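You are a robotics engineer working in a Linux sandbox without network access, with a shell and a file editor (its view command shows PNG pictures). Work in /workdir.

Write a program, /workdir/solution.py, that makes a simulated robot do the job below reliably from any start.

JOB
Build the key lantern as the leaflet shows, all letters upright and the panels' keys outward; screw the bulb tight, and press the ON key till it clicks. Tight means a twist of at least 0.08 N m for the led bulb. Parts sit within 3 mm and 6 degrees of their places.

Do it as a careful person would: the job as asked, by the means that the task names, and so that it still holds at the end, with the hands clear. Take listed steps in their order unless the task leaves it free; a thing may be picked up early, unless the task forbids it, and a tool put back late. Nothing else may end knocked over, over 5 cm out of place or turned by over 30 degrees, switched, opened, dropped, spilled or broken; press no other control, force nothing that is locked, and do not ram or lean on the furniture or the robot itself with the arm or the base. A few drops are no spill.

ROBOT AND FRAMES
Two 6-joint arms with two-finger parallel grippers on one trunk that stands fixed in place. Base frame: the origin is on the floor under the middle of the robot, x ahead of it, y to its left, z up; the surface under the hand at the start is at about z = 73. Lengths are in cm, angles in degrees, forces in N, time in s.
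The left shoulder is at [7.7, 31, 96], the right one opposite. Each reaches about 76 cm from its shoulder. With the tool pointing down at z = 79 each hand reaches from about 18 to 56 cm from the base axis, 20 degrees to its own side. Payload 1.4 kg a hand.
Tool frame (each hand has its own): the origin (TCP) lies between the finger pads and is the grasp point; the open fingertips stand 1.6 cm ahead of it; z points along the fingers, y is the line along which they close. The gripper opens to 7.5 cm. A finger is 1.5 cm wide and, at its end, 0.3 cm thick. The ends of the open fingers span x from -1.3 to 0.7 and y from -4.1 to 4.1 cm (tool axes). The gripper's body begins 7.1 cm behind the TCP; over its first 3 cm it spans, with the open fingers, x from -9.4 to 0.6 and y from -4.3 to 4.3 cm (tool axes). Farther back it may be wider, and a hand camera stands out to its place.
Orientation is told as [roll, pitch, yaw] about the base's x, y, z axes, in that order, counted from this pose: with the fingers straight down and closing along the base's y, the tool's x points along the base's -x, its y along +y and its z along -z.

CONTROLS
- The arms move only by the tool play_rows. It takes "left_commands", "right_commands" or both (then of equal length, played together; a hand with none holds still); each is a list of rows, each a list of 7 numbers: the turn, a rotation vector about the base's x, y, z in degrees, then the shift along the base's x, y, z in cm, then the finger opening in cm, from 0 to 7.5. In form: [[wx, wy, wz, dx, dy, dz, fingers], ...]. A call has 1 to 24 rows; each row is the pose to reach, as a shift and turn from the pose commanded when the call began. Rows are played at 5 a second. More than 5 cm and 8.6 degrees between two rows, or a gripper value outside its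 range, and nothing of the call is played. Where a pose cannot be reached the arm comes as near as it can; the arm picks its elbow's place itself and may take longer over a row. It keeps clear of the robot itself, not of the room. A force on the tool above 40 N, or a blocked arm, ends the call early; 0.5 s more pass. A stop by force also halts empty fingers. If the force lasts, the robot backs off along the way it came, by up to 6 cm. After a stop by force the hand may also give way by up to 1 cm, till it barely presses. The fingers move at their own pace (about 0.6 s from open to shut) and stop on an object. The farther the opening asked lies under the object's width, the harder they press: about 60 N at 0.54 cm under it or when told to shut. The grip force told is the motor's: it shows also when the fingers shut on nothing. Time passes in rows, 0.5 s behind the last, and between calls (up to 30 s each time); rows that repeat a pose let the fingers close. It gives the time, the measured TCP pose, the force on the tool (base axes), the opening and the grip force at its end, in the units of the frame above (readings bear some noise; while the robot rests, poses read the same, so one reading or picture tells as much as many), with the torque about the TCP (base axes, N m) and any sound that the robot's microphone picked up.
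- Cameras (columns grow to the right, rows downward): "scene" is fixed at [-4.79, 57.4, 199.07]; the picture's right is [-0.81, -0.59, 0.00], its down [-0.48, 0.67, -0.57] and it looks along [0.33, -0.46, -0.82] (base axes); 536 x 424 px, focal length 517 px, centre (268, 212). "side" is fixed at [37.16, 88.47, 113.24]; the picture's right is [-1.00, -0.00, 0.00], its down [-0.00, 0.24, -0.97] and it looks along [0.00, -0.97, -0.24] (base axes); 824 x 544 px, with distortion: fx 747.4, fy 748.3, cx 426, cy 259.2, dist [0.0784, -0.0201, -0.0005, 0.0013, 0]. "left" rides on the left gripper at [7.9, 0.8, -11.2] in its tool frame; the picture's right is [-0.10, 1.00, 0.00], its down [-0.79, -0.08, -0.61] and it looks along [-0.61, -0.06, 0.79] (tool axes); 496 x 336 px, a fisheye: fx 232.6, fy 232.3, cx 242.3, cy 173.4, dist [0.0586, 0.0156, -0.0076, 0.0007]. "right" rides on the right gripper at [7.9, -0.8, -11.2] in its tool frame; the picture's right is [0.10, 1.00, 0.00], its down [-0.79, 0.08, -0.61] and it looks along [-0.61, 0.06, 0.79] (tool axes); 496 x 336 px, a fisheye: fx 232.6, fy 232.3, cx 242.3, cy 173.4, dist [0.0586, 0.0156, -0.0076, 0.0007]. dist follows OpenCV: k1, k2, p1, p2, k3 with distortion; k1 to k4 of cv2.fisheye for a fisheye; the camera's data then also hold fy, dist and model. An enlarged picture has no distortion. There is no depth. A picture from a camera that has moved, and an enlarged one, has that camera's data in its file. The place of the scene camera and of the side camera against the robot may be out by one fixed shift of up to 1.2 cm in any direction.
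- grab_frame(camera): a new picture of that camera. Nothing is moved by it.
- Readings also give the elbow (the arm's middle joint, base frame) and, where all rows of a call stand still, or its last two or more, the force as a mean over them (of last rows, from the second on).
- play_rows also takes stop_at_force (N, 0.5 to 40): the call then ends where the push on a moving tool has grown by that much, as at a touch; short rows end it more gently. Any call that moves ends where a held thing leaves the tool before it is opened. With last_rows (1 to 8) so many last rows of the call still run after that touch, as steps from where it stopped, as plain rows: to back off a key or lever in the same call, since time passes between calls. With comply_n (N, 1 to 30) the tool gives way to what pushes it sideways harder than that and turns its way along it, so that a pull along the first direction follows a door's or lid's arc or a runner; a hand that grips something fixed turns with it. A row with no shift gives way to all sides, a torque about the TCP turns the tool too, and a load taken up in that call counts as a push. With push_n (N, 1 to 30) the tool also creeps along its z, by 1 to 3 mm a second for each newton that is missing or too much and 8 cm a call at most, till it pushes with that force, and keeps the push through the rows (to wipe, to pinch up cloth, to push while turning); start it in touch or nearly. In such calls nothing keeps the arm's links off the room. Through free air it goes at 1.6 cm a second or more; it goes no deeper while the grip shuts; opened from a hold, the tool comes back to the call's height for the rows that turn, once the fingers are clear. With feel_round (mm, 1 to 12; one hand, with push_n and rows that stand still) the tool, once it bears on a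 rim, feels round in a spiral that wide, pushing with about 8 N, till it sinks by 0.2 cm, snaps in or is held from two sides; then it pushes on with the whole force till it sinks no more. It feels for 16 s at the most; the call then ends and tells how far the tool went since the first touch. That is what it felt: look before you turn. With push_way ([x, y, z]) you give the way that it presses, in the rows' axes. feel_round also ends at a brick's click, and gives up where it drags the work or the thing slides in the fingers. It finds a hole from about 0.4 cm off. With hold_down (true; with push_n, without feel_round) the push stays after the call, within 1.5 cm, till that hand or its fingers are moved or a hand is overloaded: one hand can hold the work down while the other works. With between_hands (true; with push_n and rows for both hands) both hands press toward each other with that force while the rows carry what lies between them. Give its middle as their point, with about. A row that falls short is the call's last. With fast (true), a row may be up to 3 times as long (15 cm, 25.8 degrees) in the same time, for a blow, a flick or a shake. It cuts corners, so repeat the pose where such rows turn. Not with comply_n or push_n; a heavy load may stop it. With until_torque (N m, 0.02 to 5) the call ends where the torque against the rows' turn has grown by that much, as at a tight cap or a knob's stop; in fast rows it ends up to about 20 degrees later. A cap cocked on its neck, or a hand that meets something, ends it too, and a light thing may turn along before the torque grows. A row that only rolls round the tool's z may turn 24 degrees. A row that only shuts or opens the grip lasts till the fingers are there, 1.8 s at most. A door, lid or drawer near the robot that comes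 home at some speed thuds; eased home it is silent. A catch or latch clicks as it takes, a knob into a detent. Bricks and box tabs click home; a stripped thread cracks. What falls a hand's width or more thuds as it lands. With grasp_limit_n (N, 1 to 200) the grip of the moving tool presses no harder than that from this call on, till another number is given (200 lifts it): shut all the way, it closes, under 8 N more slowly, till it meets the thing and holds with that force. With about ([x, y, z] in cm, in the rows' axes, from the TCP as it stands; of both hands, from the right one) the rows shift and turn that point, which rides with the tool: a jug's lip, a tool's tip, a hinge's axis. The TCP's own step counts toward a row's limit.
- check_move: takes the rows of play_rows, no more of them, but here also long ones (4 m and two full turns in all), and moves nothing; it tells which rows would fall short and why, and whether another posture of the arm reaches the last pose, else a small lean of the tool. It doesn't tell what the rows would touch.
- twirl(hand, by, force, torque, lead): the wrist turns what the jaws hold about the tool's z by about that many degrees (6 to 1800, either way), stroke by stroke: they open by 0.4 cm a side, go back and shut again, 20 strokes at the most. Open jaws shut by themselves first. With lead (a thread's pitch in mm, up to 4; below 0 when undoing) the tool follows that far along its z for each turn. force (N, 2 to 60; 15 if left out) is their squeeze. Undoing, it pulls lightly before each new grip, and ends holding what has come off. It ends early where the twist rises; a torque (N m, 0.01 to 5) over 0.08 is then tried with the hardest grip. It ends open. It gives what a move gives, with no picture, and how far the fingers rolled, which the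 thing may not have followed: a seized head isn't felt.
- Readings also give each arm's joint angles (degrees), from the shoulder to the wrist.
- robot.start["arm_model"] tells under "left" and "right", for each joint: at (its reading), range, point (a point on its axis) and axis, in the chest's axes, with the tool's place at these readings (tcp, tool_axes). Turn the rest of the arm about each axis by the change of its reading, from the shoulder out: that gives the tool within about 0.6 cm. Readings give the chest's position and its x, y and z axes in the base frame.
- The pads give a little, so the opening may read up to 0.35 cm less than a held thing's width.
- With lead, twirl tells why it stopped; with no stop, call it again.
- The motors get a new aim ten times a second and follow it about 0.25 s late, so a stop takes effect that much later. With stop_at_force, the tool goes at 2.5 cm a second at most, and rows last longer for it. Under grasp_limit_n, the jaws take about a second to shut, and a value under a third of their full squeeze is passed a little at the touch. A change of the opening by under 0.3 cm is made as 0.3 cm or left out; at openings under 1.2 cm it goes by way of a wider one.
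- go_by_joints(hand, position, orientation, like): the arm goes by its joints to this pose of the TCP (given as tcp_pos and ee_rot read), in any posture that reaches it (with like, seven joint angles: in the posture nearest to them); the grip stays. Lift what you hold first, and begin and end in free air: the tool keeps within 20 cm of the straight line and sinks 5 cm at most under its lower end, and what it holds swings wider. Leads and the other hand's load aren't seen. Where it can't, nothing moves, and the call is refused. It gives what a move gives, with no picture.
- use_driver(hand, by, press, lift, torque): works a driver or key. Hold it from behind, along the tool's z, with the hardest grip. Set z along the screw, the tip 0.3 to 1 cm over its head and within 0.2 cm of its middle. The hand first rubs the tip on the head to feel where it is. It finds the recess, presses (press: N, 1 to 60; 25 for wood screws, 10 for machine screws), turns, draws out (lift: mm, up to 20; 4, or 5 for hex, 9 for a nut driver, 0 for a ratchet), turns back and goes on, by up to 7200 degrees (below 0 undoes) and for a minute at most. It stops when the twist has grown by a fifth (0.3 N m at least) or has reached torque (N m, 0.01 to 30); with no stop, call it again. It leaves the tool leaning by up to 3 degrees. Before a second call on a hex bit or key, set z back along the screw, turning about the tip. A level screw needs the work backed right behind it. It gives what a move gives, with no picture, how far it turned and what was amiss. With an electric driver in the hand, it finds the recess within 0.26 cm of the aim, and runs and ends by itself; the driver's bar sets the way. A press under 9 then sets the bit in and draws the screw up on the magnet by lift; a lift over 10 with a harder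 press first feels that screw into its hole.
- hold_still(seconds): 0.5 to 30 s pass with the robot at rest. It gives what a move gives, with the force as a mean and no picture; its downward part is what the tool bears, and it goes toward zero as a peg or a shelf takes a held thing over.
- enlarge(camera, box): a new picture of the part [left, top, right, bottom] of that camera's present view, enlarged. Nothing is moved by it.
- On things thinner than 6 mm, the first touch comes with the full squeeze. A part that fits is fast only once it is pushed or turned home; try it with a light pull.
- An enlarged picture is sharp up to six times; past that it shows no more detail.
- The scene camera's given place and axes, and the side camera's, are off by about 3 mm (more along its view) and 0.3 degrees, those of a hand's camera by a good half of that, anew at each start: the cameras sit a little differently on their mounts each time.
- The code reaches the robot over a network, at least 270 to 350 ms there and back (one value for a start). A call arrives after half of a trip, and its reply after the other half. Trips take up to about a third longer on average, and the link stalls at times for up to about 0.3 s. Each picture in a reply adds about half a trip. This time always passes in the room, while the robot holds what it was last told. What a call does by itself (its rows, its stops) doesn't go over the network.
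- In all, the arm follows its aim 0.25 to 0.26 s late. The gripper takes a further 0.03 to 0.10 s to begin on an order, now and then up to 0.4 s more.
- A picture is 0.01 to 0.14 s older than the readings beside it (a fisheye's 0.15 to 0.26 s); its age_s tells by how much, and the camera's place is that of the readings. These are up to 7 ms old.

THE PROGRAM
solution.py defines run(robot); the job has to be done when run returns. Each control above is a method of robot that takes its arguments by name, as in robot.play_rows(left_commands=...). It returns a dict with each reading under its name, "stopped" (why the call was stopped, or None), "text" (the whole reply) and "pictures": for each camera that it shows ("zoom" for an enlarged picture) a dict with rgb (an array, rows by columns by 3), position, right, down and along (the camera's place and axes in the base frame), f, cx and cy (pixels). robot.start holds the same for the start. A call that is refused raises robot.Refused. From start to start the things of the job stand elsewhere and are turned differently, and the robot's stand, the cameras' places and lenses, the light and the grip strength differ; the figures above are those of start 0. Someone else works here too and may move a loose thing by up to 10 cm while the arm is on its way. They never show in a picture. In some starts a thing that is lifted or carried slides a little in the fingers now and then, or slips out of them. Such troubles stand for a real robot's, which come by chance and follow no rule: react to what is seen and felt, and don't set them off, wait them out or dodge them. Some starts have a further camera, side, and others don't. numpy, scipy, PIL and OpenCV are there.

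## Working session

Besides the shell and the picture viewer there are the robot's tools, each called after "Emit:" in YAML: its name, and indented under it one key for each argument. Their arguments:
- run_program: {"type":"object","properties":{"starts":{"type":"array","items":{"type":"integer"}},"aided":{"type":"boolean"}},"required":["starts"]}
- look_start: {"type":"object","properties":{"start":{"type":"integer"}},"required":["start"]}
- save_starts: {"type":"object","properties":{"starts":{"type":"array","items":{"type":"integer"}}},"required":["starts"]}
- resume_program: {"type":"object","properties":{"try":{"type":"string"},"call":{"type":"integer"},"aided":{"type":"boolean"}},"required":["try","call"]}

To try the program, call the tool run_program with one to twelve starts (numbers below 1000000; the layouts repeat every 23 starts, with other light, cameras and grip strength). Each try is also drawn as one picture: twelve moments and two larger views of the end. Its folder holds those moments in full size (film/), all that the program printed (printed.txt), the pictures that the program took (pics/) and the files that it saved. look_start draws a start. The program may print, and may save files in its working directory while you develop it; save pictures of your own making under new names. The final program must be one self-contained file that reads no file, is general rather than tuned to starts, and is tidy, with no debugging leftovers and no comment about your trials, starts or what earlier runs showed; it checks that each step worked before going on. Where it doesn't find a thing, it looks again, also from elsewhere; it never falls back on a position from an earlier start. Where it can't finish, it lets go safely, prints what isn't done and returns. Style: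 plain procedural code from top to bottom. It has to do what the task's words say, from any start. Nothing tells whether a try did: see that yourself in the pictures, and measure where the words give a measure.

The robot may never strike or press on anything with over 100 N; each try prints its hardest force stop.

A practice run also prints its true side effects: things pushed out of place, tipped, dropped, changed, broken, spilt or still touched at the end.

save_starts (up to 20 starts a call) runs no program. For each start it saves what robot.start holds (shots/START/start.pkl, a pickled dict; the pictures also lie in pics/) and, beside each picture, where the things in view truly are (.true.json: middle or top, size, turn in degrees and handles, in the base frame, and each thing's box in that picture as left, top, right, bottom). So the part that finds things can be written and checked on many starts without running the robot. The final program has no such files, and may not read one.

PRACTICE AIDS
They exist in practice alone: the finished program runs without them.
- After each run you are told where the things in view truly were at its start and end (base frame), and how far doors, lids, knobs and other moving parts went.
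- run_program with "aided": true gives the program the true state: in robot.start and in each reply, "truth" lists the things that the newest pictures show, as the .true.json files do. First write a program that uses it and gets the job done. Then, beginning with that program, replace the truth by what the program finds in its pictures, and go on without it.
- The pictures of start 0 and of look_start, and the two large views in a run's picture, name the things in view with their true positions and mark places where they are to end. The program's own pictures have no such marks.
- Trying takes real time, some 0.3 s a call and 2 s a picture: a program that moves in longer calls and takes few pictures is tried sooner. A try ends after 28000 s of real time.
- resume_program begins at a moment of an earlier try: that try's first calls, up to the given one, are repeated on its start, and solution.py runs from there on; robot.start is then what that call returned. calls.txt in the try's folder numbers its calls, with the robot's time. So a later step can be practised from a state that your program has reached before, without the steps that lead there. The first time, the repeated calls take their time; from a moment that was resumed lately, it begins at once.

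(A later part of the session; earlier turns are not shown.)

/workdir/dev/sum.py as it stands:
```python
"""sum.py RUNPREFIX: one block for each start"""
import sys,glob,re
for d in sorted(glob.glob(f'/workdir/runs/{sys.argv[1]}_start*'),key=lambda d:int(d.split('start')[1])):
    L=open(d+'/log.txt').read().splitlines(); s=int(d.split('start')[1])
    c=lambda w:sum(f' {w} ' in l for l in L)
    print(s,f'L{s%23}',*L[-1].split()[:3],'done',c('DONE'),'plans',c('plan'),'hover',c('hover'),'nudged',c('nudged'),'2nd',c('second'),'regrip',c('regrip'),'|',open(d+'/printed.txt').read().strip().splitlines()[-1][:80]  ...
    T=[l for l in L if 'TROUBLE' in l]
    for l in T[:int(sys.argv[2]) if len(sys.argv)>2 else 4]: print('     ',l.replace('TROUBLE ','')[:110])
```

Emit:
run_program:
  starts: [318,306,313,315,301,303,321,322,300,302,305,308]
  aided: true

```text
start 318: the program ran to its end; ended at 1252 s after 662 calls; force stops 0; side effects: none; picture: runs/040_start318/film.png
truly, at the start (base frame, cm): lantern plinth middle [50.1, -12.6, 75.7], turned -2.0 degrees; frosted tube middle [55.1, 6.1, 77.9], turned -34.0 degrees; corner post middle [54.1, -34.9, 81.1], turned 96.0 degrees; corner post middle [54.6, -40.5, 81.1], turned 6.0 degrees; corner post middle [55.2, -46.1, 81.1], turned 96.0 degrees; corner post middle [55.7, -51.6, 81.1], turned -174.0 degrees; cream key panel middle [36.0, 18.0, 79.4], turned -90.0 degrees; red key panel middle [41.4, 18.0, 79.4], turned -90.0 degrees; cream key panel middle [52.2, 18.0, 79.4], turned -90.0 degrees; red key panel middle [46.8, 18.0, 79.4], turned -90.0 degrees; top frame middle [42.7, -33.5, 74.5], turned -30.0 degrees; lantern roof middle [44.2, -56.1, 75.5], turned -129.0 degrees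; led bulb middle [65.4, 19.3, 74.4], turned -140.0 degrees; red keycap middle [57.7, -55.4, 74.6], turned 161.0 degrees; post board middle [46.2, -44.1, 74.5], turned -84.0 degrees; panel board middle [44.8, 13.0, 74.9], turned -90.0 degrees
truly, at the end (base frame, cm): lantern plinth middle [38.4, -9.1, 75.7], turned 0.0 degrees; frosted tube middle [38.5, -7.5, 80.2], turned -55.0 degrees; corner post middle [43.4, -12.5, 81.3], turned 90.0 degrees; corner post middle [33.4, -12.5, 81.4], turned 0.0 degrees; corner post middle [43.5, -2.5, 81.4], turned 180.0 degrees; corner post middle [33.4, -2.5, 81.3], turned -90.0 degrees; cream key panel middle [38.4, -2.0, 81.7], turned -180.0 degrees; red key panel middle [32.9, -7.4, 81.7], turned -90.0 degrees; cream key panel middle [38.4, -13.0, 81.7], turned 0.0 degrees; red key panel middle [43.9, -7.5, 81.7], turned 90.0 degrees; top frame middle [38.4, -7.5, 88.0], turned 90.0 degrees; lantern roof middle [38.4, -7.5, 89.6], turned -90.0 degrees; led bulb middle [38.4, -7.5, 79.9], turned -66.0 degrees; red keycap middle [38.4, -16.0, 77.4], turned 1.0 degrees; post board middle [46.2, -44.1, 74.5], turned -84.0 degrees
cpu 138 placed 13

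start 306: the program ran to its end; ended at 1257 s after 607 calls; force stops 0; side effects: none; picture: runs/040_start306/film.png
truly, at the start (base frame, cm): lantern plinth middle [48.8, -5.9, 75.7], turned -76.0 degrees; frosted tube middle [47.6, 17.8, 77.9], turned -85.0 degrees; corner post middle [54.3, -23.7, 81.1], turned 85.0 degrees; corner post middle [53.8, -29.2, 81.1], turned -5.0 degrees; corner post middle [53.3, -34.8, 81.1], turned 85.0 degrees; corner post middle [52.8, -40.4, 81.1], turned 175.0 degrees; cream key panel middle [39.3, 36.6, 79.4], turned -100.0 degrees; red key panel middle [44.6, 35.7, 79.4], turned -100.0 degrees; cream key panel middle [55.3, 33.9, 79.4], turned -100.0 degrees; red key panel middle [50.0, 34.8, 79.4], turned -100.0 degrees; top frame middle [41.4, -28.8, 74.5], turned 88.0 degrees; lantern roof middle [37.1, -42.1, 75.5], turned -35.0 degrees; led bulb middle [60.1, 16.7, 74.4], turned -86.0 degrees; red keycap middle [58.4, -22.3, 74.2], turned -54.0 degrees; panel board middle [47.1, 30.2, 74.9], turned -100.0 degrees; post board middle [44.9, -31.3, 74.5], turned -95.0 degrees
truly, at the end (base frame, cm): lantern plinth middle [37.4, 2.4, 75.7], turned 88.0 degrees; frosted tube middle [35.8, 2.4, 80.2], turned -122.0 degrees; corner post middle [40.9, 7.2, 81.3], turned 178.0 degrees; corner post middle [30.6, -2.4, 81.3], turned -2.0 degrees; corner post middle [40.6, -2.8, 81.3], turned 88.0 degrees; corner post middle [41.3, -32.7, 76.0], turned 138.0 degrees; cream key panel middle [39.3, 36.6, 79.4], turned -100.0 degrees; red key panel middle [44.6, 35.7, 79.4], turned -100.0 degrees; cream key panel middle [55.3, 33.9, 79.4], turned -100.0 degrees; red key panel middle [50.0,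 34.8, 79.4], turned -100.0 degrees; top frame middle [41.4, -28.8, 74.5], turned 88.0 degrees; lantern roof middle [37.1, -42.2, 75.5], turned -34.0 degrees; led bulb middle [35.8, 2.4, 79.9], turned 7.0 degrees; red keycap middle [44.3, 2.1, 77.4], turned 88.0 degrees; post board middle [44.9, -31.3, 74.5], turned -95.0 degrees; panel board middle [47.1, 30.2, 74.9], turned -100.0 degrees
cannot find the post 4
cpu 112 placed 6

start 313: the program ran to its end; ended at 1283 s after 637 calls; force stops 0; side effects: none; picture: runs/040_start313/film.png
truly, at the start (base frame, cm): lantern plinth middle [48.7, -2.9, 75.7], turned 13.0 degrees; frosted tube middle [43.3, 17.3, 77.9], turned 105.0 degrees; corner post middle [53.5, -20.6, 81.1], turned 90.0 degrees; corner post middle [53.5, -26.2, 81.1], turned 0.0 degrees; corner post middle [53.5, -31.8, 81.1], turned 90.0 degrees; corner post middle [53.5, -37.4, 81.1], turned 180.0 degrees; cream key panel middle [35.7, 29.1, 79.4], turned -91.0 degrees; red key panel middle [41.1, 29.0, 79.4], turned -91.0 degrees; cream key panel middle [51.9, 28.7, 79.4], turned -91.0 degrees; red key panel middle [46.5, 28.8, 79.4], turned -91.0 degrees; top frame middle [35.2, -26.5, 74.5], turned 47.0 degrees; lantern roof middle [34.0, -42.8, 75.3], turned 91.0 degrees; led bulb middle [31.6, 18.0, 75.0], turned -161.0 degrees; red keycap middle [59.3, -20.5, 73.9], turned 96.0 degrees; panel board middle [44.4, 23.9, 74.9], turned -91.0 degrees; post board middle [44.8, -29.0, 74.5], turned -90.0 degrees
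truly, at the end (base frame, cm): lantern plinth middle [37.2, 0.9, 75.7], turned 87.0 degrees; frosted tube middle [35.6, 1.1, 80.2], turned -127.0 degrees; corner post middle [40.3, -4.2, 81.4], turned 87.0 degrees; corner post middle [30.3, -3.8, 81.3], turned -3.0 degrees; corner post middle [40.8, 5.8, 81.4], turned 177.0 degrees; corner post middle [30.8, 6.2, 81.4], turned -93.0 degrees; cream key panel middle [30.1, 1.3, 81.7], turned -93.0 degrees; red key panel middle [35.8, 6.5, 81.7], turned 177.0 degrees; cream key panel middle [41.1, 0.8, 81.7], turned 87.0 degrees; red key panel middle [35.3, -4.5, 81.7], turned -3.0 degrees; top frame middle [35.5, 1.0, 88.0], turned 177.0 degrees; lantern roof middle [35.5, 1.0, 89.6], turned -93.0 degrees; led bulb middle [35.6, 1.0, 79.9], turned 165.0 degrees; red keycap middle [44.1, 0.6, 77.4], turned 88.0 degrees; post board middle [41.3, -28.2, 74.5], turned -81.0 degrees; panel board middle [44.4, 23.9, 74.9], turned -91.0 degrees
cpu 126 placed 13

start 315: the program ran to its end; ended at 1227 s after 610 calls; force stops 0; side effects: none; picture: runs/040_start315/film.png
truly, at the start (base frame, cm): lantern plinth middle [49.1, -5.2, 75.7], turned 175.0 degrees; frosted tube middle [42.6, 18.6, 77.9], turned 59.0 degrees; corner post middle [53.5, -25.6, 81.1], turned 90.0 degrees; corner post middle [53.5, -31.2, 81.1], turned 0.0 degrees; corner post middle [53.5, -36.8, 81.1], turned 90.0 degrees; corner post middle [53.5, -42.4, 81.1], turned 180.0 degrees; cream key panel middle [36.7, 29.2, 79.4], turned -93.0 degrees; red key panel middle [42.1, 28.9, 79.4], turned -93.0 degrees; cream key panel middle [52.9, 28.2, 79.4], turned -93.0 degrees; red key panel middle [47.5, 28.5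, 79.4], turned -93.0 degrees; top frame middle [36.4, -22.8, 74.5], turned -95.0 degrees; lantern roof middle [33.8, -47.5, 75.4], turned 12.0 degrees; led bulb middle [56.4, 43.0, 74.4], turned -56.0 degrees; red keycap middle [52.8, -48.6, 73.9], turned -77.0 degrees; post board middle [44.8, -34.0, 74.5], turned -90.0 degrees; panel board middle [45.2, 23.7, 74.9], turned -93.0 degrees
truly, at the end (base frame, cm): lantern plinth middle [37.6, 0.2, 75.7], turned 6.0 degrees; frosted tube middle [37.4, 1.8, 80.2], turned -136.0 degrees; corner post middle [41.9, 7.3, 81.3], turned -174.0 degrees; corner post middle [32.9, -3.7, 81.4], turned 6.0 degrees; corner post middle [42.8, -2.7, 81.3], turned 96.0 degrees; corner post middle [31.9, 6.3, 81.3], turned -84.0 degrees; cream key panel middle [36.9, 7.3, 81.7], turned -175.0 degrees; red key panel middle [42.9, 2.4, 81.7], turned 96.0 degrees; cream key panel middle [42.8, 28.6, 77.2], turned -109.0 degrees; red key panel middle [31.9, 1.3, 81.7], turned -85.0 degrees; top frame middle [36.4, -22.8, 74.5], turned -95.0 degrees; lantern roof middle [33.8, -47.5, 75.4], turned 12.0 degrees; led bulb middle [37.4, 1.8, 79.9], turned -152.0 degrees; red keycap middle [38.2, -6.7, 77.4], turned 6.0 degrees; post board middle [44.8, -34.0, 74.5], turned -90.0 degrees; panel board middle [45.2, 23.7, 74.9], turned -93.0 degrees
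no way to bring the panel 4 to its place
cpu 138 placed 10

start 301: the program ran to its end; ended at 1477 s after 739 calls; force stops 0; side effects: none; picture: runs/040_start301/film.png
truly, at the start (base frame, cm): lantern plinth middle [45.6, -2.5, 75.7], turned -110.0 degrees; frosted tube middle [55.7, 22.0, 77.9], turned -18.0 degrees; corner post middle [53.5, -20.6, 81.1], turned 90.0 degrees; corner post middle [53.5, -26.2, 81.1], turned 0.0 degrees; corner post middle [53.5, -31.8, 81.1], turned 90.0 degrees; corner post middle [53.5, -37.4, 81.1], turned -180.0 degrees; cream key panel middle [36.2, 34.1, 79.4], turned -95.0 degrees; red key panel middle [41.5, 33.6, 79.4], turned -95.0 degrees; cream key panel middle [52.3, 32.7, 79.4], turned -95.0 degrees; red key panel middle [46.9, 33.1, 79.4], turned -95.0 degrees; top frame middle [40.8, -23.8, 74.5], turned -90.0 degrees; lantern roof middle [31.7, -36.9, 75.4], turned -172.0 degrees; led bulb middle [25.4, 28.4, 74.4], turned 40.0 degrees; red keycap middle [58.3, -41.2, 73.9], turned -9.0 degrees; post board middle [44.8, -29.0, 74.5], turned -90.0 degrees; panel board middle [44.5, 28.3, 74.9], turned -95.0 degrees
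truly, at the end (base frame, cm): lantern plinth middle [32.5, 2.8, 75.7], turned 87.0 degrees; frosted tube middle [30.8, 2.9, 80.2], turned -96.0 degrees; corner post middle [35.6, -2.4, 81.3], turned 87.0 degrees; corner post middle [25.6, -1.8, 81.3], turned -3.0 degrees; corner post middle [36.2, 7.6, 81.3], turned 177.0 degrees; corner post middle [26.1, 8.2, 81.3], turned -93.0 degrees; cream key panel middle [36.4, 2.6, 81.7], turned 86.0 degrees; red key panel middle [31.1, 8.4, 81.7], turned 177.0 degrees; cream key panel middle [25.4, 3.3, 81.7], turned -93.0 degrees; red key panel middle [30.5, -2.6, 81.7], turned -3.0 degrees; top frame middle [30.8, 2.9, 88.0], turned -93.0 degrees; lantern roof middle [30.8, 3.0, 89.6], turned -3.0 degrees; led bulb middle [30.9, 2.9, 79.9], turned 71.0 degrees; red keycap middle [39.4, 2.4, 77.4], turned 87.0 degrees; panel board middle [44.5, 28.3, 74.9], turned -95.0 degrees; post board middle [44.8, -29.0, 74.5], turned -90.0 degrees
cpu 157 placed 13

start 303: the program ran to its end; ended at 1328 s after 674 calls; force stops 0; side effects: none; picture: runs/040_start303/film.png
truly, at the start (base frame, cm): lantern plinth middle [49.7, 2.5, 75.7], turned -128.0 degrees; frosted tube middle [55.3, 23.6, 77.9], turned -146.0 degrees; corner post middle [53.5, -20.6, 81.1], turned 90.0 degrees; corner post middle [53.5, -26.2, 81.1], turned 0.0 degrees; corner post middle [53.5, -31.8, 81.1], turned 90.0 degrees; corner post middle [53.5, -37.4, 81.1], turned 180.0 degrees; cream key panel middle [36.0, 33.0, 79.4], turned -90.0 degrees; red key panel middle [41.4, 33.0, 79.4], turned -90.0 degrees; cream key panel middle [52.2, 33.0, 79.4], turned -90.0 degrees; red key panel middle [46.8, 33.0,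 79.4], turned -90.0 degrees; top frame middle [33.7, -18.7, 74.3], turned -20.0 degrees; lantern roof middle [31.0, -39.4, 75.3], turned 52.0 degrees; led bulb middle [30.7, 42.0, 74.4], turned 127.0 degrees; red keycap middle [57.2, -42.5, 74.0], turned -65.0 degrees; panel board middle [44.8, 28.0, 74.9], turned -90.0 degrees; post board middle [44.8, -29.0, 74.5], turned -90.0 degrees
truly, at the end (base frame, cm): lantern plinth middle [35.9, 6.2, 75.7], turned -89.0 degrees; frosted tube middle [37.5, 6.2, 80.2], turned -175.0 degrees; corner post middle [42.5, 1.3, 81.3], turned 91.0 degrees; corner post middle [32.5, 1.1, 81.4], turned 2.0 degrees; corner post middle [42.4, 11.3, 81.3], turned -179.0 degrees; corner post middle [32.4, 11.1, 81.4], turned -89.0 degrees; cream key panel middle [31.9, 6.1, 81.7], turned -89.0 degrees; red key panel middle [37.3, 11.7, 81.7], turned -179.0 degrees; cream key panel middle [42.9, 6.3, 81.7], turned 90.0 degrees; red key panel middle [37.5, 0.7, 81.7], turned 1.0 degrees; top frame middle [37.5, 6.2, 88.0], turned 1.0 degrees; lantern roof middle [37.4, 6.2, 89.6], turned -179.0 degrees; led bulb middle [37.5, 6.2, 79.9], turned -1.0 degrees; red keycap middle [29.0, 6.1, 77.4], turned -89.0 degrees; panel board middle [44.8, 28.0, 74.9], turned -90.0 degrees; post board middle [44.8, -29.0, 74.5], turned -90.0 degrees
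cpu 122 placed 13

start 321: the program ran to its end; ended at 1166 s after 622 calls; force stops 0; side effects: none; picture: runs/040_start321/film.png
truly, at the start (base frame, cm): lantern plinth middle [50.0, -8.9, 75.7], turned 134.0 degrees; frosted tube middle [59.3, 8.7, 77.9], turned 65.0 degrees; corner post middle [60.8, -30.7, 81.1], turned 87.0 degrees; corner post middle [60.6, -36.3, 81.1], turned -3.0 degrees; corner post middle [60.3, -41.9, 81.1], turned 87.0 degrees; corner post middle [60.0, -47.4, 81.1], turned 177.0 degrees; cream key panel middle [44.2, 28.5, 79.4], turned -100.0 degrees; red key panel middle [49.5, 27.6, 79.4], turned -100.0 degrees; cream key panel middle [60.2, 25.6, 79.4], turned -100.0 degrees; red key panel middle [54.9, 26.6, 79.4], turned -100.0 degrees; top frame middle [49.8, -31.6, 74.5], turned -77.0 degrees; lantern roof middle [39.8, -48.6, 75.5], turned -146.0 degrees; led bulb middle [47.6, 15.8, 75.3], turned -165.0 degrees; red keycap middle [54.4, -43.0, 74.6], turned -106.0 degrees; post board middle [51.7, -38.7, 74.5], turned -93.0 degrees
truly, at the end (base frame, cm): lantern plinth middle [42.6, -0.1, 75.7], turned 93.0 degrees; frosted tube middle [41.1, -0.2, 80.2], turned 49.0 degrees; corner post middle [45.8, 5.1, 81.4], turned -177.0 degrees; corner post middle [36.3, -5.4, 81.3], turned 3.0 degrees; corner post middle [46.3, -4.9, 81.4], turned 94.0 degrees; corner post middle [35.8, 4.6, 81.4], turned -87.0 degrees; cream key panel middle [35.5, -0.4, 81.7], turned -87.0 degrees; red key panel middle [41.2, -5.7, 81.7], turned 3.0 degrees; cream key panel middle [46.5, 0.0, 81.7], turned 93.0 degrees; red key panel middle [40.7, 5.3, 81.7], turned -177.0 degrees; top frame middle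 [41.0, -0.2, 88.0], turned 3.0 degrees; lantern roof middle [41.0, -0.3, 89.6], turned -87.0 degrees; led bulb middle [41.0, -0.2, 79.9], turned 171.0 degrees; red keycap middle [49.5, 0.2, 77.4], turned 89.0 degrees; post board middle [51.7, -38.7, 74.5], turned -93.0 degrees
cpu 102 placed 13

start 322: the program ran to its end; ended at 1119 s after 594 calls; force stops 0; side effects: none; picture: runs/040_start322/film.png
truly, at the start (base frame, cm): lantern plinth middle [46.4, -10.2, 75.7], turned -80.0 degrees; frosted tube middle [57.2, 3.9, 77.9], turned 136.0 degrees; corner post middle [61.0, -36.8, 81.1], turned 82.0 degrees; corner post middle [60.2, -42.3, 81.1], turned -8.0 degrees; corner post middle [59.4, -47.9, 81.1], turned 82.0 degrees; corner post middle [58.6, -53.4, 81.1], turned 172.0 degrees; cream key panel middle [40.1, 20.3, 79.4], turned -92.0 degrees; red key panel middle [45.5, 20.1, 79.4], turned -92.0 degrees; cream key panel middle [56.3, 19.7, 79.4], turned -92.0 degrees; red key panel middle [50.9, 19.9, 79.4], turned -92.0 degrees; top frame middle [44.1, -36.0, 74.5], turned 111.0 degrees; lantern roof middle [43.6, -55.0, 75.5], turned -84.0 degrees; led bulb middle [40.6, 3.5, 75.2], turned -79.0 degrees; red keycap middle [60.5, -33.1, 74.6], turned 11.0 degrees; post board middle [51.2, -43.9, 74.5], turned -98.0 degrees; panel board middle [48.7, 15.0, 74.9], turned -92.0 degrees
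truly, at the end (base frame, cm): lantern plinth middle [42.1, -9.1, 75.7], turned 1.0 degrees; frosted tube middle [42.0, -7.5, 80.2], turned 122.0 degrees; corner post middle [47.1, -12.3, 81.3], turned 91.0 degrees; corner post middle [37.1, -12.5, 81.3], turned 2.0 degrees; corner post middle [46.9, -2.3, 81.3], turned -179.0 degrees; corner post middle [36.9, -2.5, 81.3], turned -89.0 degrees; cream key panel middle [41.9, -1.9, 81.7], turned -179.0 degrees; red key panel middle [36.5, -7.5, 81.7], turned -89.0 degrees; cream key panel middle [42.1, -12.9, 81.7], turned 1.0 degrees; red key panel middle [47.5, -7.3, 81.7], turned 91.0 degrees; top frame middle [42.0, -7.4, 88.0], turned -179.0 degrees; lantern roof middle [42.0, -7.4, 89.5], turned -89.0 degrees; led bulb middle [42.0, -7.5, 79.9], turned 59.0 degrees; red keycap middle [42.2, -16.0, 77.4], turned 1.0 degrees; post board middle [51.2, -43.9, 74.5], turned -98.0 degrees
cpu 103 placed 13

start 300: the program ran to its end; ended at 1212 s after 619 calls; force stops 0; side effects: none; picture: runs/040_start300/film.png
truly, at the start (base frame, cm): lantern plinth middle [47.7, -7.4, 75.7], turned -85.0 degrees; frosted tube middle [54.3, 3.5, 77.1], turned 62.0 degrees; corner post middle [60.9, -29.1, 81.1], turned 96.0 degrees; corner post middle [61.4, -34.6, 81.1], turned 6.0 degrees; corner post middle [62.0, -40.2, 81.1], turned 96.0 degrees; corner post middle [62.6, -45.8, 81.1], turned -174.0 degrees; cream key panel middle [43.1, 26.1, 79.4], turned -88.0 degrees; red key panel middle [48.5, 26.3, 79.4], turned -88.0 degrees; cream key panel middle [59.2, 26.7, 79.4], turned -88.0 degrees; red key panel middle [53.9, 26.5, 79.4], turned -88.0 degrees; top frame middle [51.3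, -26.9, 74.5], turned 11.0 degrees; lantern roof middle [41.8, -52.5, 75.4], turned 42.0 degrees; led bulb middle [34.4, 35.2, 74.4], turned -140.0 degrees; red keycap middle [36.8, -31.7, 73.7], turned 35.0 degrees; panel board middle [52.0, 21.4, 74.9], turned -88.0 degrees; post board middle [53.0, -38.3, 74.5], turned -84.0 degrees
truly, at the end (base frame, cm): lantern plinth middle [41.0, -6.6, 75.7], turned 85.0 degrees; frosted tube middle [39.3, -6.4, 80.2], turned -77.0 degrees; corner post middle [43.9, -11.8, 81.3], turned 85.0 degrees; corner post middle [33.9, -11.0, 81.3], turned -5.0 degrees; corner post middle [44.8, -1.9, 81.4], turned 175.0 degrees; corner post middle [34.8, -1.0, 81.4], turned -95.0 degrees; cream key panel middle [33.9, -5.9, 81.7], turned -95.0 degrees; red key panel middle [38.8, -11.9, 81.7], turned -5.0 degrees; cream key panel middle [44.9, -6.9, 81.7], turned 85.0 degrees; red key panel middle [39.8, -0.9, 81.7], turned 175.0 degrees; top frame middle [39.4, -6.5, 88.0], turned 85.0 degrees; lantern roof middle [39.4, -6.5, 89.6], turned 175.0 degrees; led bulb middle [39.4, -6.4, 79.9], turned 0.0 degrees; red keycap middle [47.8, -7.1, 77.4], turned 86.0 degrees; post board middle [53.0, -38.3, 74.5], turned -84.0 degrees
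cpu 113 placed 13

start 302: the program ran to its end; ended at 1132 s after 607 calls; force stops 0; side effects: none; picture: runs/040_start302/film.png
truly, at the start (base frame, cm): lantern plinth middle [48.5, -8.2, 75.7], turned 17.0 degrees; frosted tube middle [46.5, 11.3, 77.9], turned -24.0 degrees; corner post middle [56.1, -35.9, 81.1], turned 84.0 degrees; corner post middle [55.5, -41.4, 81.1], turned -6.0 degrees; corner post middle [54.9, -47.0, 81.1], turned 84.0 degrees; corner post middle [54.3, -52.6, 81.1], turned 174.0 degrees; cream key panel middle [37.6, 22.0, 79.4], turned -91.0 degrees; red key panel middle [43.0, 21.9, 79.4], turned -91.0 degrees; cream key panel middle [53.8, 21.7, 79.4], turned -91.0 degrees; red key panel middle [48.4, 21.8, 79.4], turned -91.0 degrees; top frame middle [42.0, -32.3, 74.5], turned 45.0 degrees; lantern roof middle [35.1, -53.0, 75.5], turned 9.0 degrees; led bulb middle [56.1, 36.9, 74.4], turned -99.0 degrees; red keycap middle [57.6, -32.5, 74.6], turned -23.0 degrees; panel board middle [46.3, 16.8, 74.9], turned -91.0 degrees
truly, at the end (base frame, cm): lantern plinth middle [38.9, -3.3, 75.7], turned 87.0 degrees; frosted tube middle [37.3, -3.1, 80.2], turned -48.0 degrees; corner post middle [42.0, -8.5, 81.4], turned 87.0 degrees; corner post middle [32.0, -7.9, 81.4], turned -3.0 degrees; corner post middle [42.6, 1.5, 81.4], turned 177.0 degrees; corner post middle [32.6, 2.1, 81.4], turned -93.0 degrees; cream key panel middle [31.8, -2.9, 81.7], turned -93.0 degrees; red key panel middle [37.0, -8.7, 81.7], turned -3.0 degrees; cream key panel middle [42.8, -3.5, 81.7], turned 87.0 degrees; red key panel middle [37.6, 2.3, 81.7], turned 177.0 degrees; top frame middle [37.3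, -3.2, 88.0], turned 177.0 degrees; lantern roof middle [37.3, -3.2, 89.6], turned -3.0 degrees; led bulb middle [37.3, -3.2, 79.9], turned -43.0 degrees; red keycap middle [45.8, -3.7, 77.4], turned 87.0 degrees; post board middle [46.5, -43.3, 74.5], turned -96.0 degrees
cpu 97 placed 13

start 305: the program ran to its end; ended at 1181 s after 588 calls; force stops 0; side effects: none; picture: runs/040_start305/film.png
truly, at the start (base frame, cm): lantern plinth middle [49.2, -10.3, 75.7], turned -41.0 degrees; frosted tube middle [59.4, 4.7, 75.4], turned 0.0 degrees; corner post middle [62.4, -34.9, 81.1], turned 79.0 degrees; corner post middle [61.3, -40.3, 81.1], turned -11.0 degrees; corner post middle [60.3, -45.8, 81.1], turned 79.0 degrees; corner post middle [59.2, -51.3, 81.1], turned 169.0 degrees; cream key panel middle [42.7, 27.2, 79.4], turned -89.0 degrees; red key panel middle [48.1, 27.3, 79.4], turned -89.0 degrees; cream key panel middle [58.9, 27.5, 79.4], turned -89.0 degrees; red key panel middle [53.5, 27.4, 79.4], turned -89.0 degrees; top frame middle [49.3, -35.5, 74.5], turned -101.0 degrees; lantern roof middle [43.9, -47.7, 75.5], turned -101.0 degrees; led bulb middle [48.7, 6.6, 74.4], turned -35.0 degrees; red keycap middle [50.0, -50.5, 74.6], turned 168.0 degrees; panel board middle [51.5, 22.4, 74.9], turned -89.0 degrees; post board middle [52.3, -41.4, 74.5], turned -101.0 degrees
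truly, at the end (base frame, cm): lantern plinth middle [43.7, -6.1, 75.7], turned 92.0 degrees; frosted tube middle [42.1, -6.2, 80.2], turned 165.0 degrees; corner post middle [47.0, -1.0, 81.3], turned -178.0 degrees; corner post middle [37.3, -11.4, 81.3], turned 2.0 degrees; corner post middle [47.3, -11.1, 81.3], turned 92.0 degrees; corner post middle [37.0, -1.3, 81.3], turned -88.0 degrees; cream key panel middle [47.6, -6.1, 81.7], turned 92.0 degrees; red key panel middle [42.0, -0.7, 81.7], turned -178.0 degrees; cream key panel middle [36.6, -6.4, 81.7], turned -88.0 degrees; red key panel middle [42.3, -11.7, 81.7], turned 2.0 degrees; top frame middle [42.1, -6.2, 88.0], turned 2.0 degrees; lantern roof middle [42.1, -6.3, 89.5], turned -88.0 degrees; led bulb middle [42.1, -6.2, 79.9], turned 125.0 degrees; red keycap middle [50.6, -5.9, 77.4], turned 91.0 degrees; post board middle [52.3, -41.4, 74.5], turned -101.0 degrees
cpu 103 placed 13

start 308: the program ran to its end; ended at 1370 s after 711 calls; force stops 0; side effects: none; picture: runs/040_start308/film.png
truly, at the start (base frame, cm): lantern plinth middle [41.3, -20.2, 75.7], turned -66.0 degrees; frosted tube middle [51.2, -0.1, 77.9], turned 77.0 degrees; corner post middle [47.9, -38.1, 81.1], turned 90.0 degrees; corner post middle [47.9, -43.7, 81.1], turned 0.0 degrees; corner post middle [47.9, -49.3, 81.1], turned 90.0 degrees; corner post middle [47.9, -54.9, 81.1], turned -180.0 degrees; cream key panel middle [32.0, 14.9, 79.4], turned -94.0 degrees; red key panel middle [37.4, 14.5, 79.4], turned -94.0 degrees; cream key panel middle [48.1, 13.8, 79.4], turned -94.0 degrees; red key panel middle [42.8, 14.1, 79.4], turned -94.0 degrees; top frame middle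 [36.1, -39.0, 74.5], turned -177.0 degrees; lantern roof middle [27.3, -57.6, 75.5], turned -146.0 degrees; led bulb middle [43.8, 1.4, 75.3], turned -47.0 degrees; red keycap middle [43.9, -48.8, 74.6], turned 3.0 degrees; panel board middle [40.4, 9.3, 74.9], turned -94.0 degrees; post board middle [39.2, -46.5, 74.5], turned -90.0 degrees
truly, at the end (base frame, cm): lantern plinth middle [33.6, -11.4, 75.7], turned -105.0 degrees; frosted tube middle [35.1, -11.8, 80.2], turned 63.0 degrees; corner post middle [28.9, -15.3, 81.3], turned -15.0 degrees; corner post middle [31.6, -5.7, 81.3], turned -105.0 degrees; corner post middle [38.6, -18.0, 81.3], turned 76.0 degrees; corner post middle [41.2, -8.3, 81.3], turned 165.0 degrees; cream key panel middle [29.8, -10.4, 81.7], turned -106.0 degrees; red key panel middle [36.5, -6.5, 81.7], turned 165.0 degrees; cream key panel middle [40.4, -13.3, 81.7], turned 75.0 degrees; red key panel middle [33.6, -17.1, 81.7], turned -16.0 degrees; top frame middle [35.1, -11.8, 88.0], turned -105.0 degrees; lantern roof middle [35.0, -11.8, 89.5], turned -15.0 degrees; led bulb middle [35.1, -11.8, 79.9], turned 135.0 degrees; red keycap middle [26.9, -9.6, 77.4], turned -108.0 degrees; post board middle [39.2, -46.5, 74.5], turned -90.0 degrees
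cpu 139 placed 13
```

```bash
cd /workdir; python3 dev/sum.py 040 2>&1 | cut -c1-260 | head -120
```

```text
300 L1 373 c618 t=1206 done 15 plans 16 hover 13 nudged 2 2nd 6 regrip 1 | cpu 113 placed 13
301 L2 480 c737 t=1468 done 15 plans 21 hover 16 nudged 8 2nd 7 regrip 0 | cpu 157 placed 13
      118 c201 t=422 keycap the keycap is not as it was
302 L3 360 c606 t=1126 done 15 plans 15 hover 13 nudged 1 2nd 5 regrip 1 | cpu 97 placed 13
303 L4 421 c673 t=1321 done 15 plans 17 hover 15 nudged 1 2nd 11 regrip 0 | cpu 122 placed 13
      109 c170 t=338 bulb the left arm cannot reach
      153 c232 t=481 bulb the plinth is not as it was
305 L6 368 c587 t=1175 done 15 plans 14 hover 14 nudged 3 2nd 6 regrip 2 | cpu 103 placed 13
306 L7 319 c606 t=1251 done 8 plans 11 hover 6 nudged 1 2nd 1 regrip 0 | cpu 112 placed 6
      204 c355 t=692 post 4 the right arm was stopped: stopped in row 11 (right hand): the held thing left the tool;
      213 c373 t=733 post 4 the post 4 is not as it was
      219 c384 t=760 post 4 the post 4 is not as it was
      271 c499 t=1016 post 4 cannot find the post 4
308 L9 449 c709 t=1361 done 15 plans 17 hover 15 nudged 6 2nd 8 regrip 1 | cpu 139 placed 13
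       59 c107 t=228 plinth the right arm was stopped: stopped in row 1 (right hand): the held thing left the tool; 
       83 c139 t=285 keycap the keycap is not as it was
      421 c662 t=1279 roof the right arm was stopped: stopped in row 11 (right hand): the held thing left the tool; 
313 L14 396 c636 t=1277 done 15 plans 18 hover 13 nudged 3 2nd 5 regrip 0 | cpu 126 placed 13
       46 c85 t=182 keycap the post board has been moved
       66 c126 t=285 keycap the post board has been moved
       82 c154 t=355 keycap the frame has been moved
315 L16 379 c608 t=1218 done 12 plans 16 hover 10 nudged 4 2nd 4 regrip 0 | cpu 138 placed 10
       69 c121 t=245 keycap the keycap is not as it was
      129 c211 t=422 bulb the right arm was stopped: stopped in row 6 (right hand): the held thing left the tool; th
      349 c563 t=1104 panel 4 the left arm was stopped: stopped in row 8 (left hand): the held thing left the tool; 
      358 c580 t=1138 panel 4 no way to bring the panel 4 to its place
318 L19 414 c661 t=1246 done 15 plans 19 hover 13 nudged 1 2nd 5 regrip 1 | cpu 138 placed 13
       52 c84 t=164 keycap no clear way for the right arm
       62 c100 t=202 keycap the fingers missed the keycap
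       63 c100 t=202 keycap no clear way for the right arm
321 L22 369 c621 t=1160 done 15 plans 15 hover 13 nudged 4 2nd 5 regrip 1 | cpu 102 placed 13
322 L0 358 c593 t=1113 done 15 plans 15 hover 13 nudged 1 2nd 5 regrip 1 | cpu 103 placed 13
       48 c84 t=173 keycap the keycap is not as it was
       52 c91 t=189 keycap no way to bring the keycap to its place
```

```bash
cd /workdir; cat src/90_skills*
```

```text
# ---------------------------------------------------------------- taking and putting

# For each part: the height over its seat at which it first meets something, the height under which it is
# surely guided, and the force that pushes it home.
FITS = {"keycap": (0.5, 0.25, 2), "bulb": (0.5, 0.3, 2), "tube": (0.8, 0.4, 5), "post": (2.0, 1.55, 6),
        "panel": (12.35, 10.8, 3), "frame": (1.15, 0.6, 6), "roof": (0.7, 0.35, 3)}
THREAD, PITCH = 0.9, 0.3  # how far the bulb screws down, and how far in one turn


def glance(hand, name):
    """Measures a thing that stands still, and those round it, from where the hand is. Returns the quality."""
    view = photograph(hand, middle_of(name), size_of(name) + 3)
    review(view, name)
    quality = refit(view, name, 0.4, 0.05)
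    if name == "keycap":
        read_letters(view)
    return quality


def gripping(hand, name):
    width = GRIPS[kind(name)].width
    return max(width - 0.5, 0.2) < world.arms[hand].width < width + 0.3


def check_hold(hand, name):
    """Measures how a thing sits in the fingers, where it may slide. Tells whether it and the plinth were made out."""
    if not gripping(hand, name):
        raise Trouble(f"the {name} is not in the fingers")
    view = photograph(hand, (middle_of(name) + where(name)[:3, 3]) / 2, size_of(name) + 5)
    utmost = (0.4, 15, 0.5) if kind(name) in ("keycap", "post", "panel") else 15  # the pads keep flat sides in line
    quality = refit(view, name, (0.2, 0.8, 0.3), (0.08, 0.01, 0.08), where(hand), utmost)
    return "plinth" in review(view) and quality > 0.45


def foot_of(name):
    """Points round the lowest part of a thing."""
    points = carry(where(name), skin(np.array(SHAPES[name]["bounds"]) + (0, 0, 0, 0.1, 0.1, 0.1, 0)))
    return points[points[:, 2] < points[:, 2].min() + 1.5]


def foot_doubt(name):
    """How unsure the place of a thing's foot over the plinth is, and the level direction in which it is surest."""
    moves = (adjoint(shift(*-foot_of(name).mean(0))) @ (sensitivity(name) - sensitivity("plinth")))[3:5]
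    doubts, ways = np.linalg.eigh(moves @ world.covariance @ moves.T)
    return np.sqrt(doubts[1]), np.r_[ways[:, 0], 0]


def second_look(hand, name):
    """Measures with the other hand's camera how a thing hangs over the plinth. Tells whether the plinth is in its place."""
    other, found = OTHER[hand], True
    angle, length = (8, 0.1) if name == "bulb" else ((1, 5, 2), (0.4, 0.05, 0.4))
    loosen(name, angle, length, where(hand))
    check_hold(hand, name)
    for look in range(3):
        doubt, way = foot_doubt(name)
        report("doubt", name, None, [doubt, *way[:2]])
        if look and doubt < 0.1 or not found:
            break
        target = (middle_of(name) + foot_of(name).mean(0)) / 2
        try:
            go_and_view(other, target, 19 + size_of(name), np.outer((1, -1), way) + (0, 0, 0.7), foot_of(name))
        except Trouble:
            break
        view = photograph(other, target, 7 + size_of(name))
        found, before = "plinth" in review(view), snapshot()
        swings = where(hand) @ shift(z=0.5) @ turn(y=range(-45, 46, 15)) @ shift(z=-0.5) @ world.poses[name]
        quality, evidence = match(view, [name])
        near = snapshot() if quality > 0.5 else before
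        restore(before)
        result = recognise(view, name, swings, angle, length, hand)
        report("swings", name, view, [quality, evidence, *result])
        if result[0] < 0.55 or result[1] < 1.1 * evidence + 1.5:
            restore(near)
        report("second", name, view, [*(world.poses[name] @ inverse(before[0][name]))[:3, 3], *turn_of(world.poses[name] @ inverse(before[0][name]))])
    park(other)
    return found


def tool_for(name, pose):
    """The tool's pose that has a held thing at a pose."""
    return pose @ inverse(world.poses[name])


def go_to(hand, tool, opening=None):
    joints, margin = reach(hand, tool)
    if margin < 0:
        raise Trouble(f"the {hand} arm cannot reach")
    park(OTHER[hand])
    travel(hand, joints, opening)


def close_on(name, plan, force):
    """Closes the fingers on a thing, which turns into line with them."""
    hand = plan.hand
    fingers(hand, 0, force)
    off = inverse(where(name) @ plan.held) @ where(hand)
    report("closed", name, None, [world.arms[hand].width, *off[:3, 3], *turn_of(off)])
    if not gripping(hand, name):
        fingers(hand, plan.opening)
        lift(hand, RISES[kind(name)][0])
        raise Trouble(f"the fingers missed the {name}")
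    askew = name == "keycap" and (norm(turn_of(off)) > 12 or 12 < tilt_of(where(name)) % 90 < 78)  # it may have tipped unseen
    world.notes.update(origin=(world.parents[name], world.poses[name]), askew=askew, tried=[])
    held = plan.held @ shift(off[0, 3], 0, off[2, 3]) @ turn(y=turn_of(off)[1])
    assume(name, hand, inverse(held), (0.7, 2, 1.5), (0.15, 0.05, 0.15), where(hand))


def grip(name, plan, force):
    """Comes down over a thing as planned and grips it."""
    hand, above = plan.hand, RISES[kind(name)][0]
    world.notes["tried"].append(where(name) @ plan.tool)
    go_to(hand, shift(z=above) @ where(name) @ plan.tool, plan.opening)
    look_round(hand, name)
    for height in (0.6 * above, 0):
        before, shown = where(name), in_sight(hand, carry(where(name), skin(SHAPES[name]["bounds"])), skip=[name]).mean() > 0.4
        if glance(hand, name) < 0.5 and shown or name != "bulb" and norm(turn_of(inverse(before) @ where(name))[:2 + (name != "tube")]) > 8:
            raise Trouble(f"the {name} is not as it was")
        settle(hand, shift(z=height) @ where(name) @ plan.tool)
    if norm((where(name) @ plan.tool - where(hand))[:3, 3]) > 0.9:
        lift(hand, above)
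        raise Trouble(f"the {hand} hand does not get to the {name}")
    close_on(name, plan, force)


def take(name, plan):
    """Grips a thing as planned and lifts it, out of its seat if it is in one."""
    above, rise = RISES[kind(name)]
    if world.parents[name] == "plinth":
        above = max(above, rise - misfit(name, SEATS[kind(name)][0])[2, 3])
    grip(name, plan, GRIPS[kind(name)].force)
    lift(plan.hand, above)
    check_hold(plan.hand, name)


def let_go(hand, name, parent, pose, angle, length):
    """Opens the fingers and lifts the hand off a thing, which settles into about a pose on a parent."""
    grips = GRIPS[kind(name)]
    fingers(hand, grips.width + 2 * grips.gaps[-1])
    assume(name, parent, pose, angle, length)
    lift(hand, RISES[kind(name)][0])


def lower(hand, name, pose):
    """Brings a held thing down until it stands at a pose."""
    go_to(hand, tool_for(name, shift(z=RISES[kind(name)][0]) @ pose))
    look_round(hand, name)
    check_hold(hand, name)
    settle(hand, tool_for(name, shift(z=0.7) @ pose))
    straight(hand, tool_for(name, shift(z=-0.15) @ pose), 0.3)


def put_down(hand, name, pose, settled, parent=None):
    """Sets a held thing down and looks how it has come to rest."""
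    lower(hand, name, where(parent) @ pose)
    let_go(hand, name, parent, settled, (0.1, 0.1, 2) if name == "plinth" else 4, (0.3, 0.3, 0.05))
    examine(name)


def regrip(hand, name, held):
    """Stands a panel on the table, lets the loosened fingers turn to another grip while they steady it, and lifts it."""
    poses, turning = stopovers(name, STOPS["panel"][0], hand, held[None])[0], between(inverse(world.poses[name]), held, np.linspace(0, 1, 4))
    costs = settings(name, hand, poses, turning, RISES["panel"][0], obstacles(None, [name])).sum(1)
    if not np.isfinite(costs).any():
        raise Trouble(f"no place to change the grip on the {name}")
    pose = poses[costs.argmin()]
    report("regrip", name, None, [*pose[:3, 3], yaw_of(pose), costs.min(), *tilt_of(turning[[0, -1]] @ DOWN)])
    lower(hand, name, pose)
    fingers(hand, 1.3)
    assume(name, None, shift(*where(name)[:2, 3], pose[2, 3]) @ turn(z=yaw_of(where(name))), 1, 0.2)
    straight(hand, where(name) @ held)
    close_on(name, SimpleNamespace(hand=hand, held=held, opening=2), GRIPS["panel"].force)
    lift(hand, RISES["panel"][0])
    check_hold(hand, name)


def misfit(name, seat):
    """A thing's pose against a seat, in the plinth's axes about the seat."""
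    centre = shift(*seat[:3, 3])
    return inverse(where("plinth") @ centre) @ where(name) @ inverse(seat) @ centre


def offsets(name, seat):
    """How far the lowest points of a thing lie from their places in a seat, in the plinth's axes."""
    points = skin(SHAPES[name]["bounds"])
    points = points[carry(seat, points)[:, 2] < carry(seat, points)[:, 2].min() + 0.1]
    return carry(inverse(where("plinth")) @ where(name), points) - carry(seat, points)


def seat_of(name, seats):
    """The seat that a thing sits in, if any."""
    for seat in seats if known(name) and world.parents[name] == "plinth" else ():
        off, angles = offsets(name, seat), turn_of(misfit(name, seat))
        if name in ("bulb", "tube"):
            off, angles = misfit(name, seat)[None, :3, 3], tilt_of(misfit(name, seat))
            off[:, 2] -= np.clip(off[:, 2], -THREAD * (name == "bulb"), 0)
        if norm(off.mean(0)[:2]) < 0.45 and np.abs(off[:, 2]).max() < 0.33 and norm(angles) < 5 + 10 * (name == "bulb"):
            return seat
    return None


def note(tag, name, seat):
    m = offsets(name, seat)
    report(tag, name, None, [*m.mean(0)[:2], m[:, 2].max(), *turn_of(misfit(name, seat))])


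def bear(hand, name, seat, heights, down, aside=(0, 0)):
    """Leads a held thing through heights over its seat, while it pushes down and aside. Returns the height it has."""
    poses = where("plinth") @ shift(z=heights) @ seat
    path, margin = reach(hand, tool_for(name, poses))
    if margin.min() < 0:
        raise Trouble(f"the {hand} arm cannot reach")
    forces = np.c_[np.broadcast_to(aside, (len(path), 2)), -np.broadcast_to(down, len(path))] @ where("plinth")[:3, :3].T
    pushes = [give(hand, path[-1], force, poses[-1][:3, 3]) for force in forces]
    play(hand, aims_for(hand, path) + bearing(hand, path[-1]) + pushes)
    if not gripping(hand, name):
        raise Trouble(f"the {name} is not in the fingers")
    return offsets(name, seat)[:, 2].max()


def enter(hand, name, seat, stray):
    """Brings a held thing from above into the mouth of its seat, aiming a little astray. Tells whether it got in."""
    first, guided, _ = FITS[kind(name)]
    aim = shift(*random.normal(size=2) * stray) @ seat
    for height in (0.8, 0.5):
        if not check_hold(hand, name) and not stray:
            return False
        settle(hand, tool_for(name, where("plinth") @ shift(z=first + height) @ aim), 0.12)
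    note("hover", name, seat)
    heights = np.r_[np.linspace(first + 0.35, guided - 0.2, 5 + int(4 * (first - guided))), np.full(3, guided - 0.2)]
    height = bear(hand, name, aim, heights, np.r_[np.zeros(len(heights) - 4), 0.3, 0.7, 1, 1])
    note("landed", name, seat)
    for tries in range(3):
        renew_slack(hand, np.full(6, 6))
        check_hold(hand, name)
        off = offsets(name, seat)
        note("seen", name, seat)
        if height < guided - 0.2 or off[:, 2].max() < guided:
            return norm(off[:, :2], axis=1).max() < 0.8
        if tries == 2 or height > guided + 1.1 or name == "bulb":
            return False
        nudges = np.outer((0.4, 0.7, 1, 1.3, 1.6, 1.8, 1, 0, 0), -unit(off.mean(0)[:2]))
        height = bear(hand, name, seat, np.full(len(nudges), guided - 0.2), 1.0, nudges)
        note("nudged", name, seat)


def sink(hand, name, seat):
    """Pushes a held thing down its seat, rocking it where it sticks. Tells whether it got home."""
    force, height, sticking = FITS[kind(name)][2], offsets(name, seat)[:, 2].max(), 0
    while sticking < 3:
        goal, turns = max(height - 2.8, 0), np.linspace(0, 4 * np.pi, 17)
        if sticking:
            height = bear(hand, name, seat, np.full(17, goal), force, 1.2 * np.sin(turns / 4)[:, None] * np.c_[np.cos(turns), np.sin(turns)])
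        else:
            heights = np.r_[np.linspace(height, goal, 2 + int(1.5 * height - 1.5 * goal)), np.full(4 * (goal == 0), goal)]
            height = bear(hand, name, seat, heights, np.where(heights > 0, 0.7, force))
        note("sunk", name, seat)
        if goal == 0 and height < 0.3:
            relax(hand)
            return height > -0.55
        sticking = sticking + 1 if height > goal + 1 or goal == 0 else 0
    return False


def insert(hand, name, seat):
    """Lowers a held thing into a seat, pushes it home and lets go."""
    go_to(hand, tool_for(name, where("plinth") @ shift(z=RISES[kind(name)][1]) @ seat))
    lowest = None
    for attempt in range(6):
        if (attempt % 2 or attempt == 0 and name in PANELS or name == "bulb") and not second_look(hand, name):
            if lowest is not None:  # the thing has caught in its seat, and the plinth hangs on it
                straight(hand, lowest, 0.5)
                let_go(hand, name, "plinth", seat, 0.7, 0.08)
            raise Trouble("the plinth is not as it was")
        try:
            if enter(hand, name, seat, 0.03 * attempt) and sink(hand, name, seat):
                return let_go(hand, name, "plinth", seat, 0.7, 0.08)
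        finally:
            if name in children(hand) and gripping(hand, name):
                height = offsets(name, seat)[:, 2].min()
                lowest = where(hand) if height < FITS[kind(name)][1] + 0.1 else None
                lift(hand, max(RISES[kind(name)][1] - height, 0))
    raise Trouble(f"the {name} does not go into its place")


def deliver(hand, name, seats, direct):
    """Takes a held thing into the easiest of some seats, or to a stopover on the way there."""
    held, goals, scene = inverse(world.poses[name])[None], where("plinth") @ seats, obstacles(None, [name])
    costs = finishings(name, hand, goals, held, scene)[:, 0] + (0 if direct and not world.notes["askew"] else np.inf)
    report("onward", name, None, costs.min().round())
    for _ in range((costs.min() > 60 and name not in PANELS) * (1 + 3 * np.isinf(costs.min()))):
        poses, settled, (totals,) = detours(name, goals, scene, [(hand, held, 0)])
        if totals.min(initial=np.inf) < costs.min():
            report("stopover", name, None, [*poses[totals.argmin(), :3, 3], totals.min()])
            return put_down(hand, name, poses[totals.argmin()], settled[totals.argmin()])
    if not np.isfinite(costs.min()):
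        raise Trouble(f"the {hand} hand finds no place for the {name}")
    if name in PANELS:
        changes = regrips(name, hand, goals, scene)[int(held[0, 1, 1] > 0), costs.argmin()]
        if np.isclose(changes.min(), costs.min()):
            regrip(hand, name, GRIPS["panel"].poses[changes.argmin()])
    insert(hand, name, seats[costs.argmin()])


def move(name, seats, direct=True):
    """Moves a thing once: into a seat, or to a stopover on the way there. Returns the hand that did it."""
    if world.parents[name] not in HANDS:
        take(name, plan_pick(name, where("plinth") @ seats, direct))
    hand = world.parents[name]
    deliver(hand, name, seats, direct)
    return hand


def put_back(hand, name):
    """Sets a held thing down where it was taken."""
    parent, pose = world.notes["origin"]
    put_down(hand, name, pose, pose, parent)


# ---------------------------------------------------------------- the snap and the screw

def press_key():
    """Grips the ON key from above where the arm is stiffest, and presses it harder and harder until it clicks."""
    tools, scene, options = where("keycap") @ PRESSES, obstacles(None, ["keycap"]), []
    for hand in HANDS:
        for held, joints, cost in zip(PRESSES, reach(hand, tools)[0], efforts(hand, tools, 2.5, 3.15, scene)):
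            sag = give(hand, joints, np.array([0, 0, 1]), middle_of("keycap"))
            options.append(SimpleNamespace(cost=cost + 5 * sag ** 2 @ STIFFNESS, hand=hand, tool=held, held=held, opening=3.15))
    plan = min(options, key=lambda option: option.cost)
    report("press", None, None, (plan.hand, round(plan.cost), round(tilt_of(plan.tool @ DOWN))))
    grip("keycap", plan, 200)
    world.notes["heard"] = ""
    turns, seat = np.linspace(0, 4 * np.pi, 13), inverse(where("plinth")) @ where("keycap")
    for force in (12, 18, 23, 27, 0, 15, 22, 28):
        bear(plan.hand, "keycap", seat, np.zeros(13), np.r_[np.linspace(max(force - 6, 0), force, 4), np.full(9, force)],
             1.5 * np.sin(turns / 4)[:, None] * np.c_[np.cos(turns), np.sin(turns)])
        clicked = "snap" in world.notes["heard"] or "click" in world.notes["heard"]
        report("pressed", None, None, (force, clicked, world.notes["reply"][plan.hand + "_force"], world.notes["reply"]["stopped"]))
        if clicked:
            break
    relax(plan.hand)
    let_go(plan.hand, "keycap", "plinth", seat @ shift(z=-0.05), 0.7, 0.1)
    glance(plan.hand, "keycap")
    note("pressed", "keycap", SEATS["keycap"][0])
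    if not clicked:
        raise Trouble("the ON key has not clicked")


def turning_tools(height, angles):
    """Upright grips on the bulb, turned clockwise by some angles and down its thread."""
    return where("plinth") @ SEATS["bulb"][0] @ shift(z=height - PITCH * (angles - angles[0]) / 360) @ turn(z=-angles) @ DOWN @ shift(z=-0.3)


def longest_stroke():
    """The hand that can turn the bulb farthest in one go, and the angles of that stroke."""
    angles, scene, strokes = np.arange(0, 720, 8), obstacles(None, ["bulb"]), []
    for hand in HANDS:
        tools = np.concatenate([turning_tools(-THREAD, angles[[index]]) for index in range(len(angles))])
        easy = efforts(hand, tools, 4, 5.2, scene) < 25
        strokes += [(hand, angles[first:first + np.argmin(np.r_[easy[first:first + 24], False])]) for first in range(45)]
    hand, angles = max(strokes, key=lambda stroke: len(stroke[1]))
    if len(angles) < 6:
        raise Trouble("no hand can turn the bulb")
    return hand, angles


def twist(hand, height, angles):
    """Turns the gripped bulb. Returns the torque at the end, or infinity where a torque stopped the turn."""
    path = reach(hand, turning_tools(height, angles))[0]
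    aims = aims_for(hand, np.r_[path[1:], path[-1:], path[-1:]]) + give(hand, path[-1], np.array([0, 0, -2]), where(hand)[:3, 3])
    return np.inf if play(hand, aims, until_torque=0.25) else world.notes["reply"][f"{hand}_torque"][2]


def screw_bulb():
    """Screws the bulb down stroke by stroke, until it is low and resists a further turn."""
    hand, angles = longest_stroke()
    go_to(hand, turning_tools(3.5, angles)[0], 5.2)
    heights = []
    for _ in range(2500 // (angles[-1] - angles[0])):
        loosen("plinth", (0, 0, 1), (0.1, 0.1, 0))
        loosen("bulb", 0.2, (0.03, 0.03, 0.15))
        if glance(hand, "bulb") < 0.5 or seat_of("bulb", SEATS["bulb"]) is None:
            raise Trouble("the bulb is not in its socket")
        heights.append(misfit("bulb", SEATS["bulb"][0])[2, 3])
        if len(heights) * (angles[-1] - angles[0]) > 900 and heights[-1] > -0.15:
            break
        settle(hand, turning_tools(heights[-1], angles)[0])
        fingers(hand, 0, 16)
        if not gripping(hand, "bulb"):
            break
        torque = twist(hand, heights[-1], angles[:-1])
        got = np.interp(yaw_of(turning_tools(0, angles)[0] @ inverse(where(hand))) % 360, (0, 300, 360), (0, 300, 0)) + angles[0]
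        further = twist(hand, heights[-1] - PITCH * (got - angles[0]) / 360, got + np.array([0, 4, 8, 10])) if torque > 0.12 else 0
        report("stroke", "bulb", None, [heights[-1], got - angles[0], torque, further])
        fingers(hand, 5.2)
        back = angles[angles <= got][::-1]
        drive(hand, reach(hand, shift(z=0.3) @ np.concatenate([turning_tools(heights[-1], back[[index]]) for index in range(len(back))]))[0])
        if further > 0.17 and heights[-1] - PITCH * (got - angles[0]) / 360 < 0.3 - THREAD:
            lift(hand, 4)
            return
    fingers(hand, 5.2)
    lift(hand, 4)
    raise Trouble("the bulb is not tight")
```

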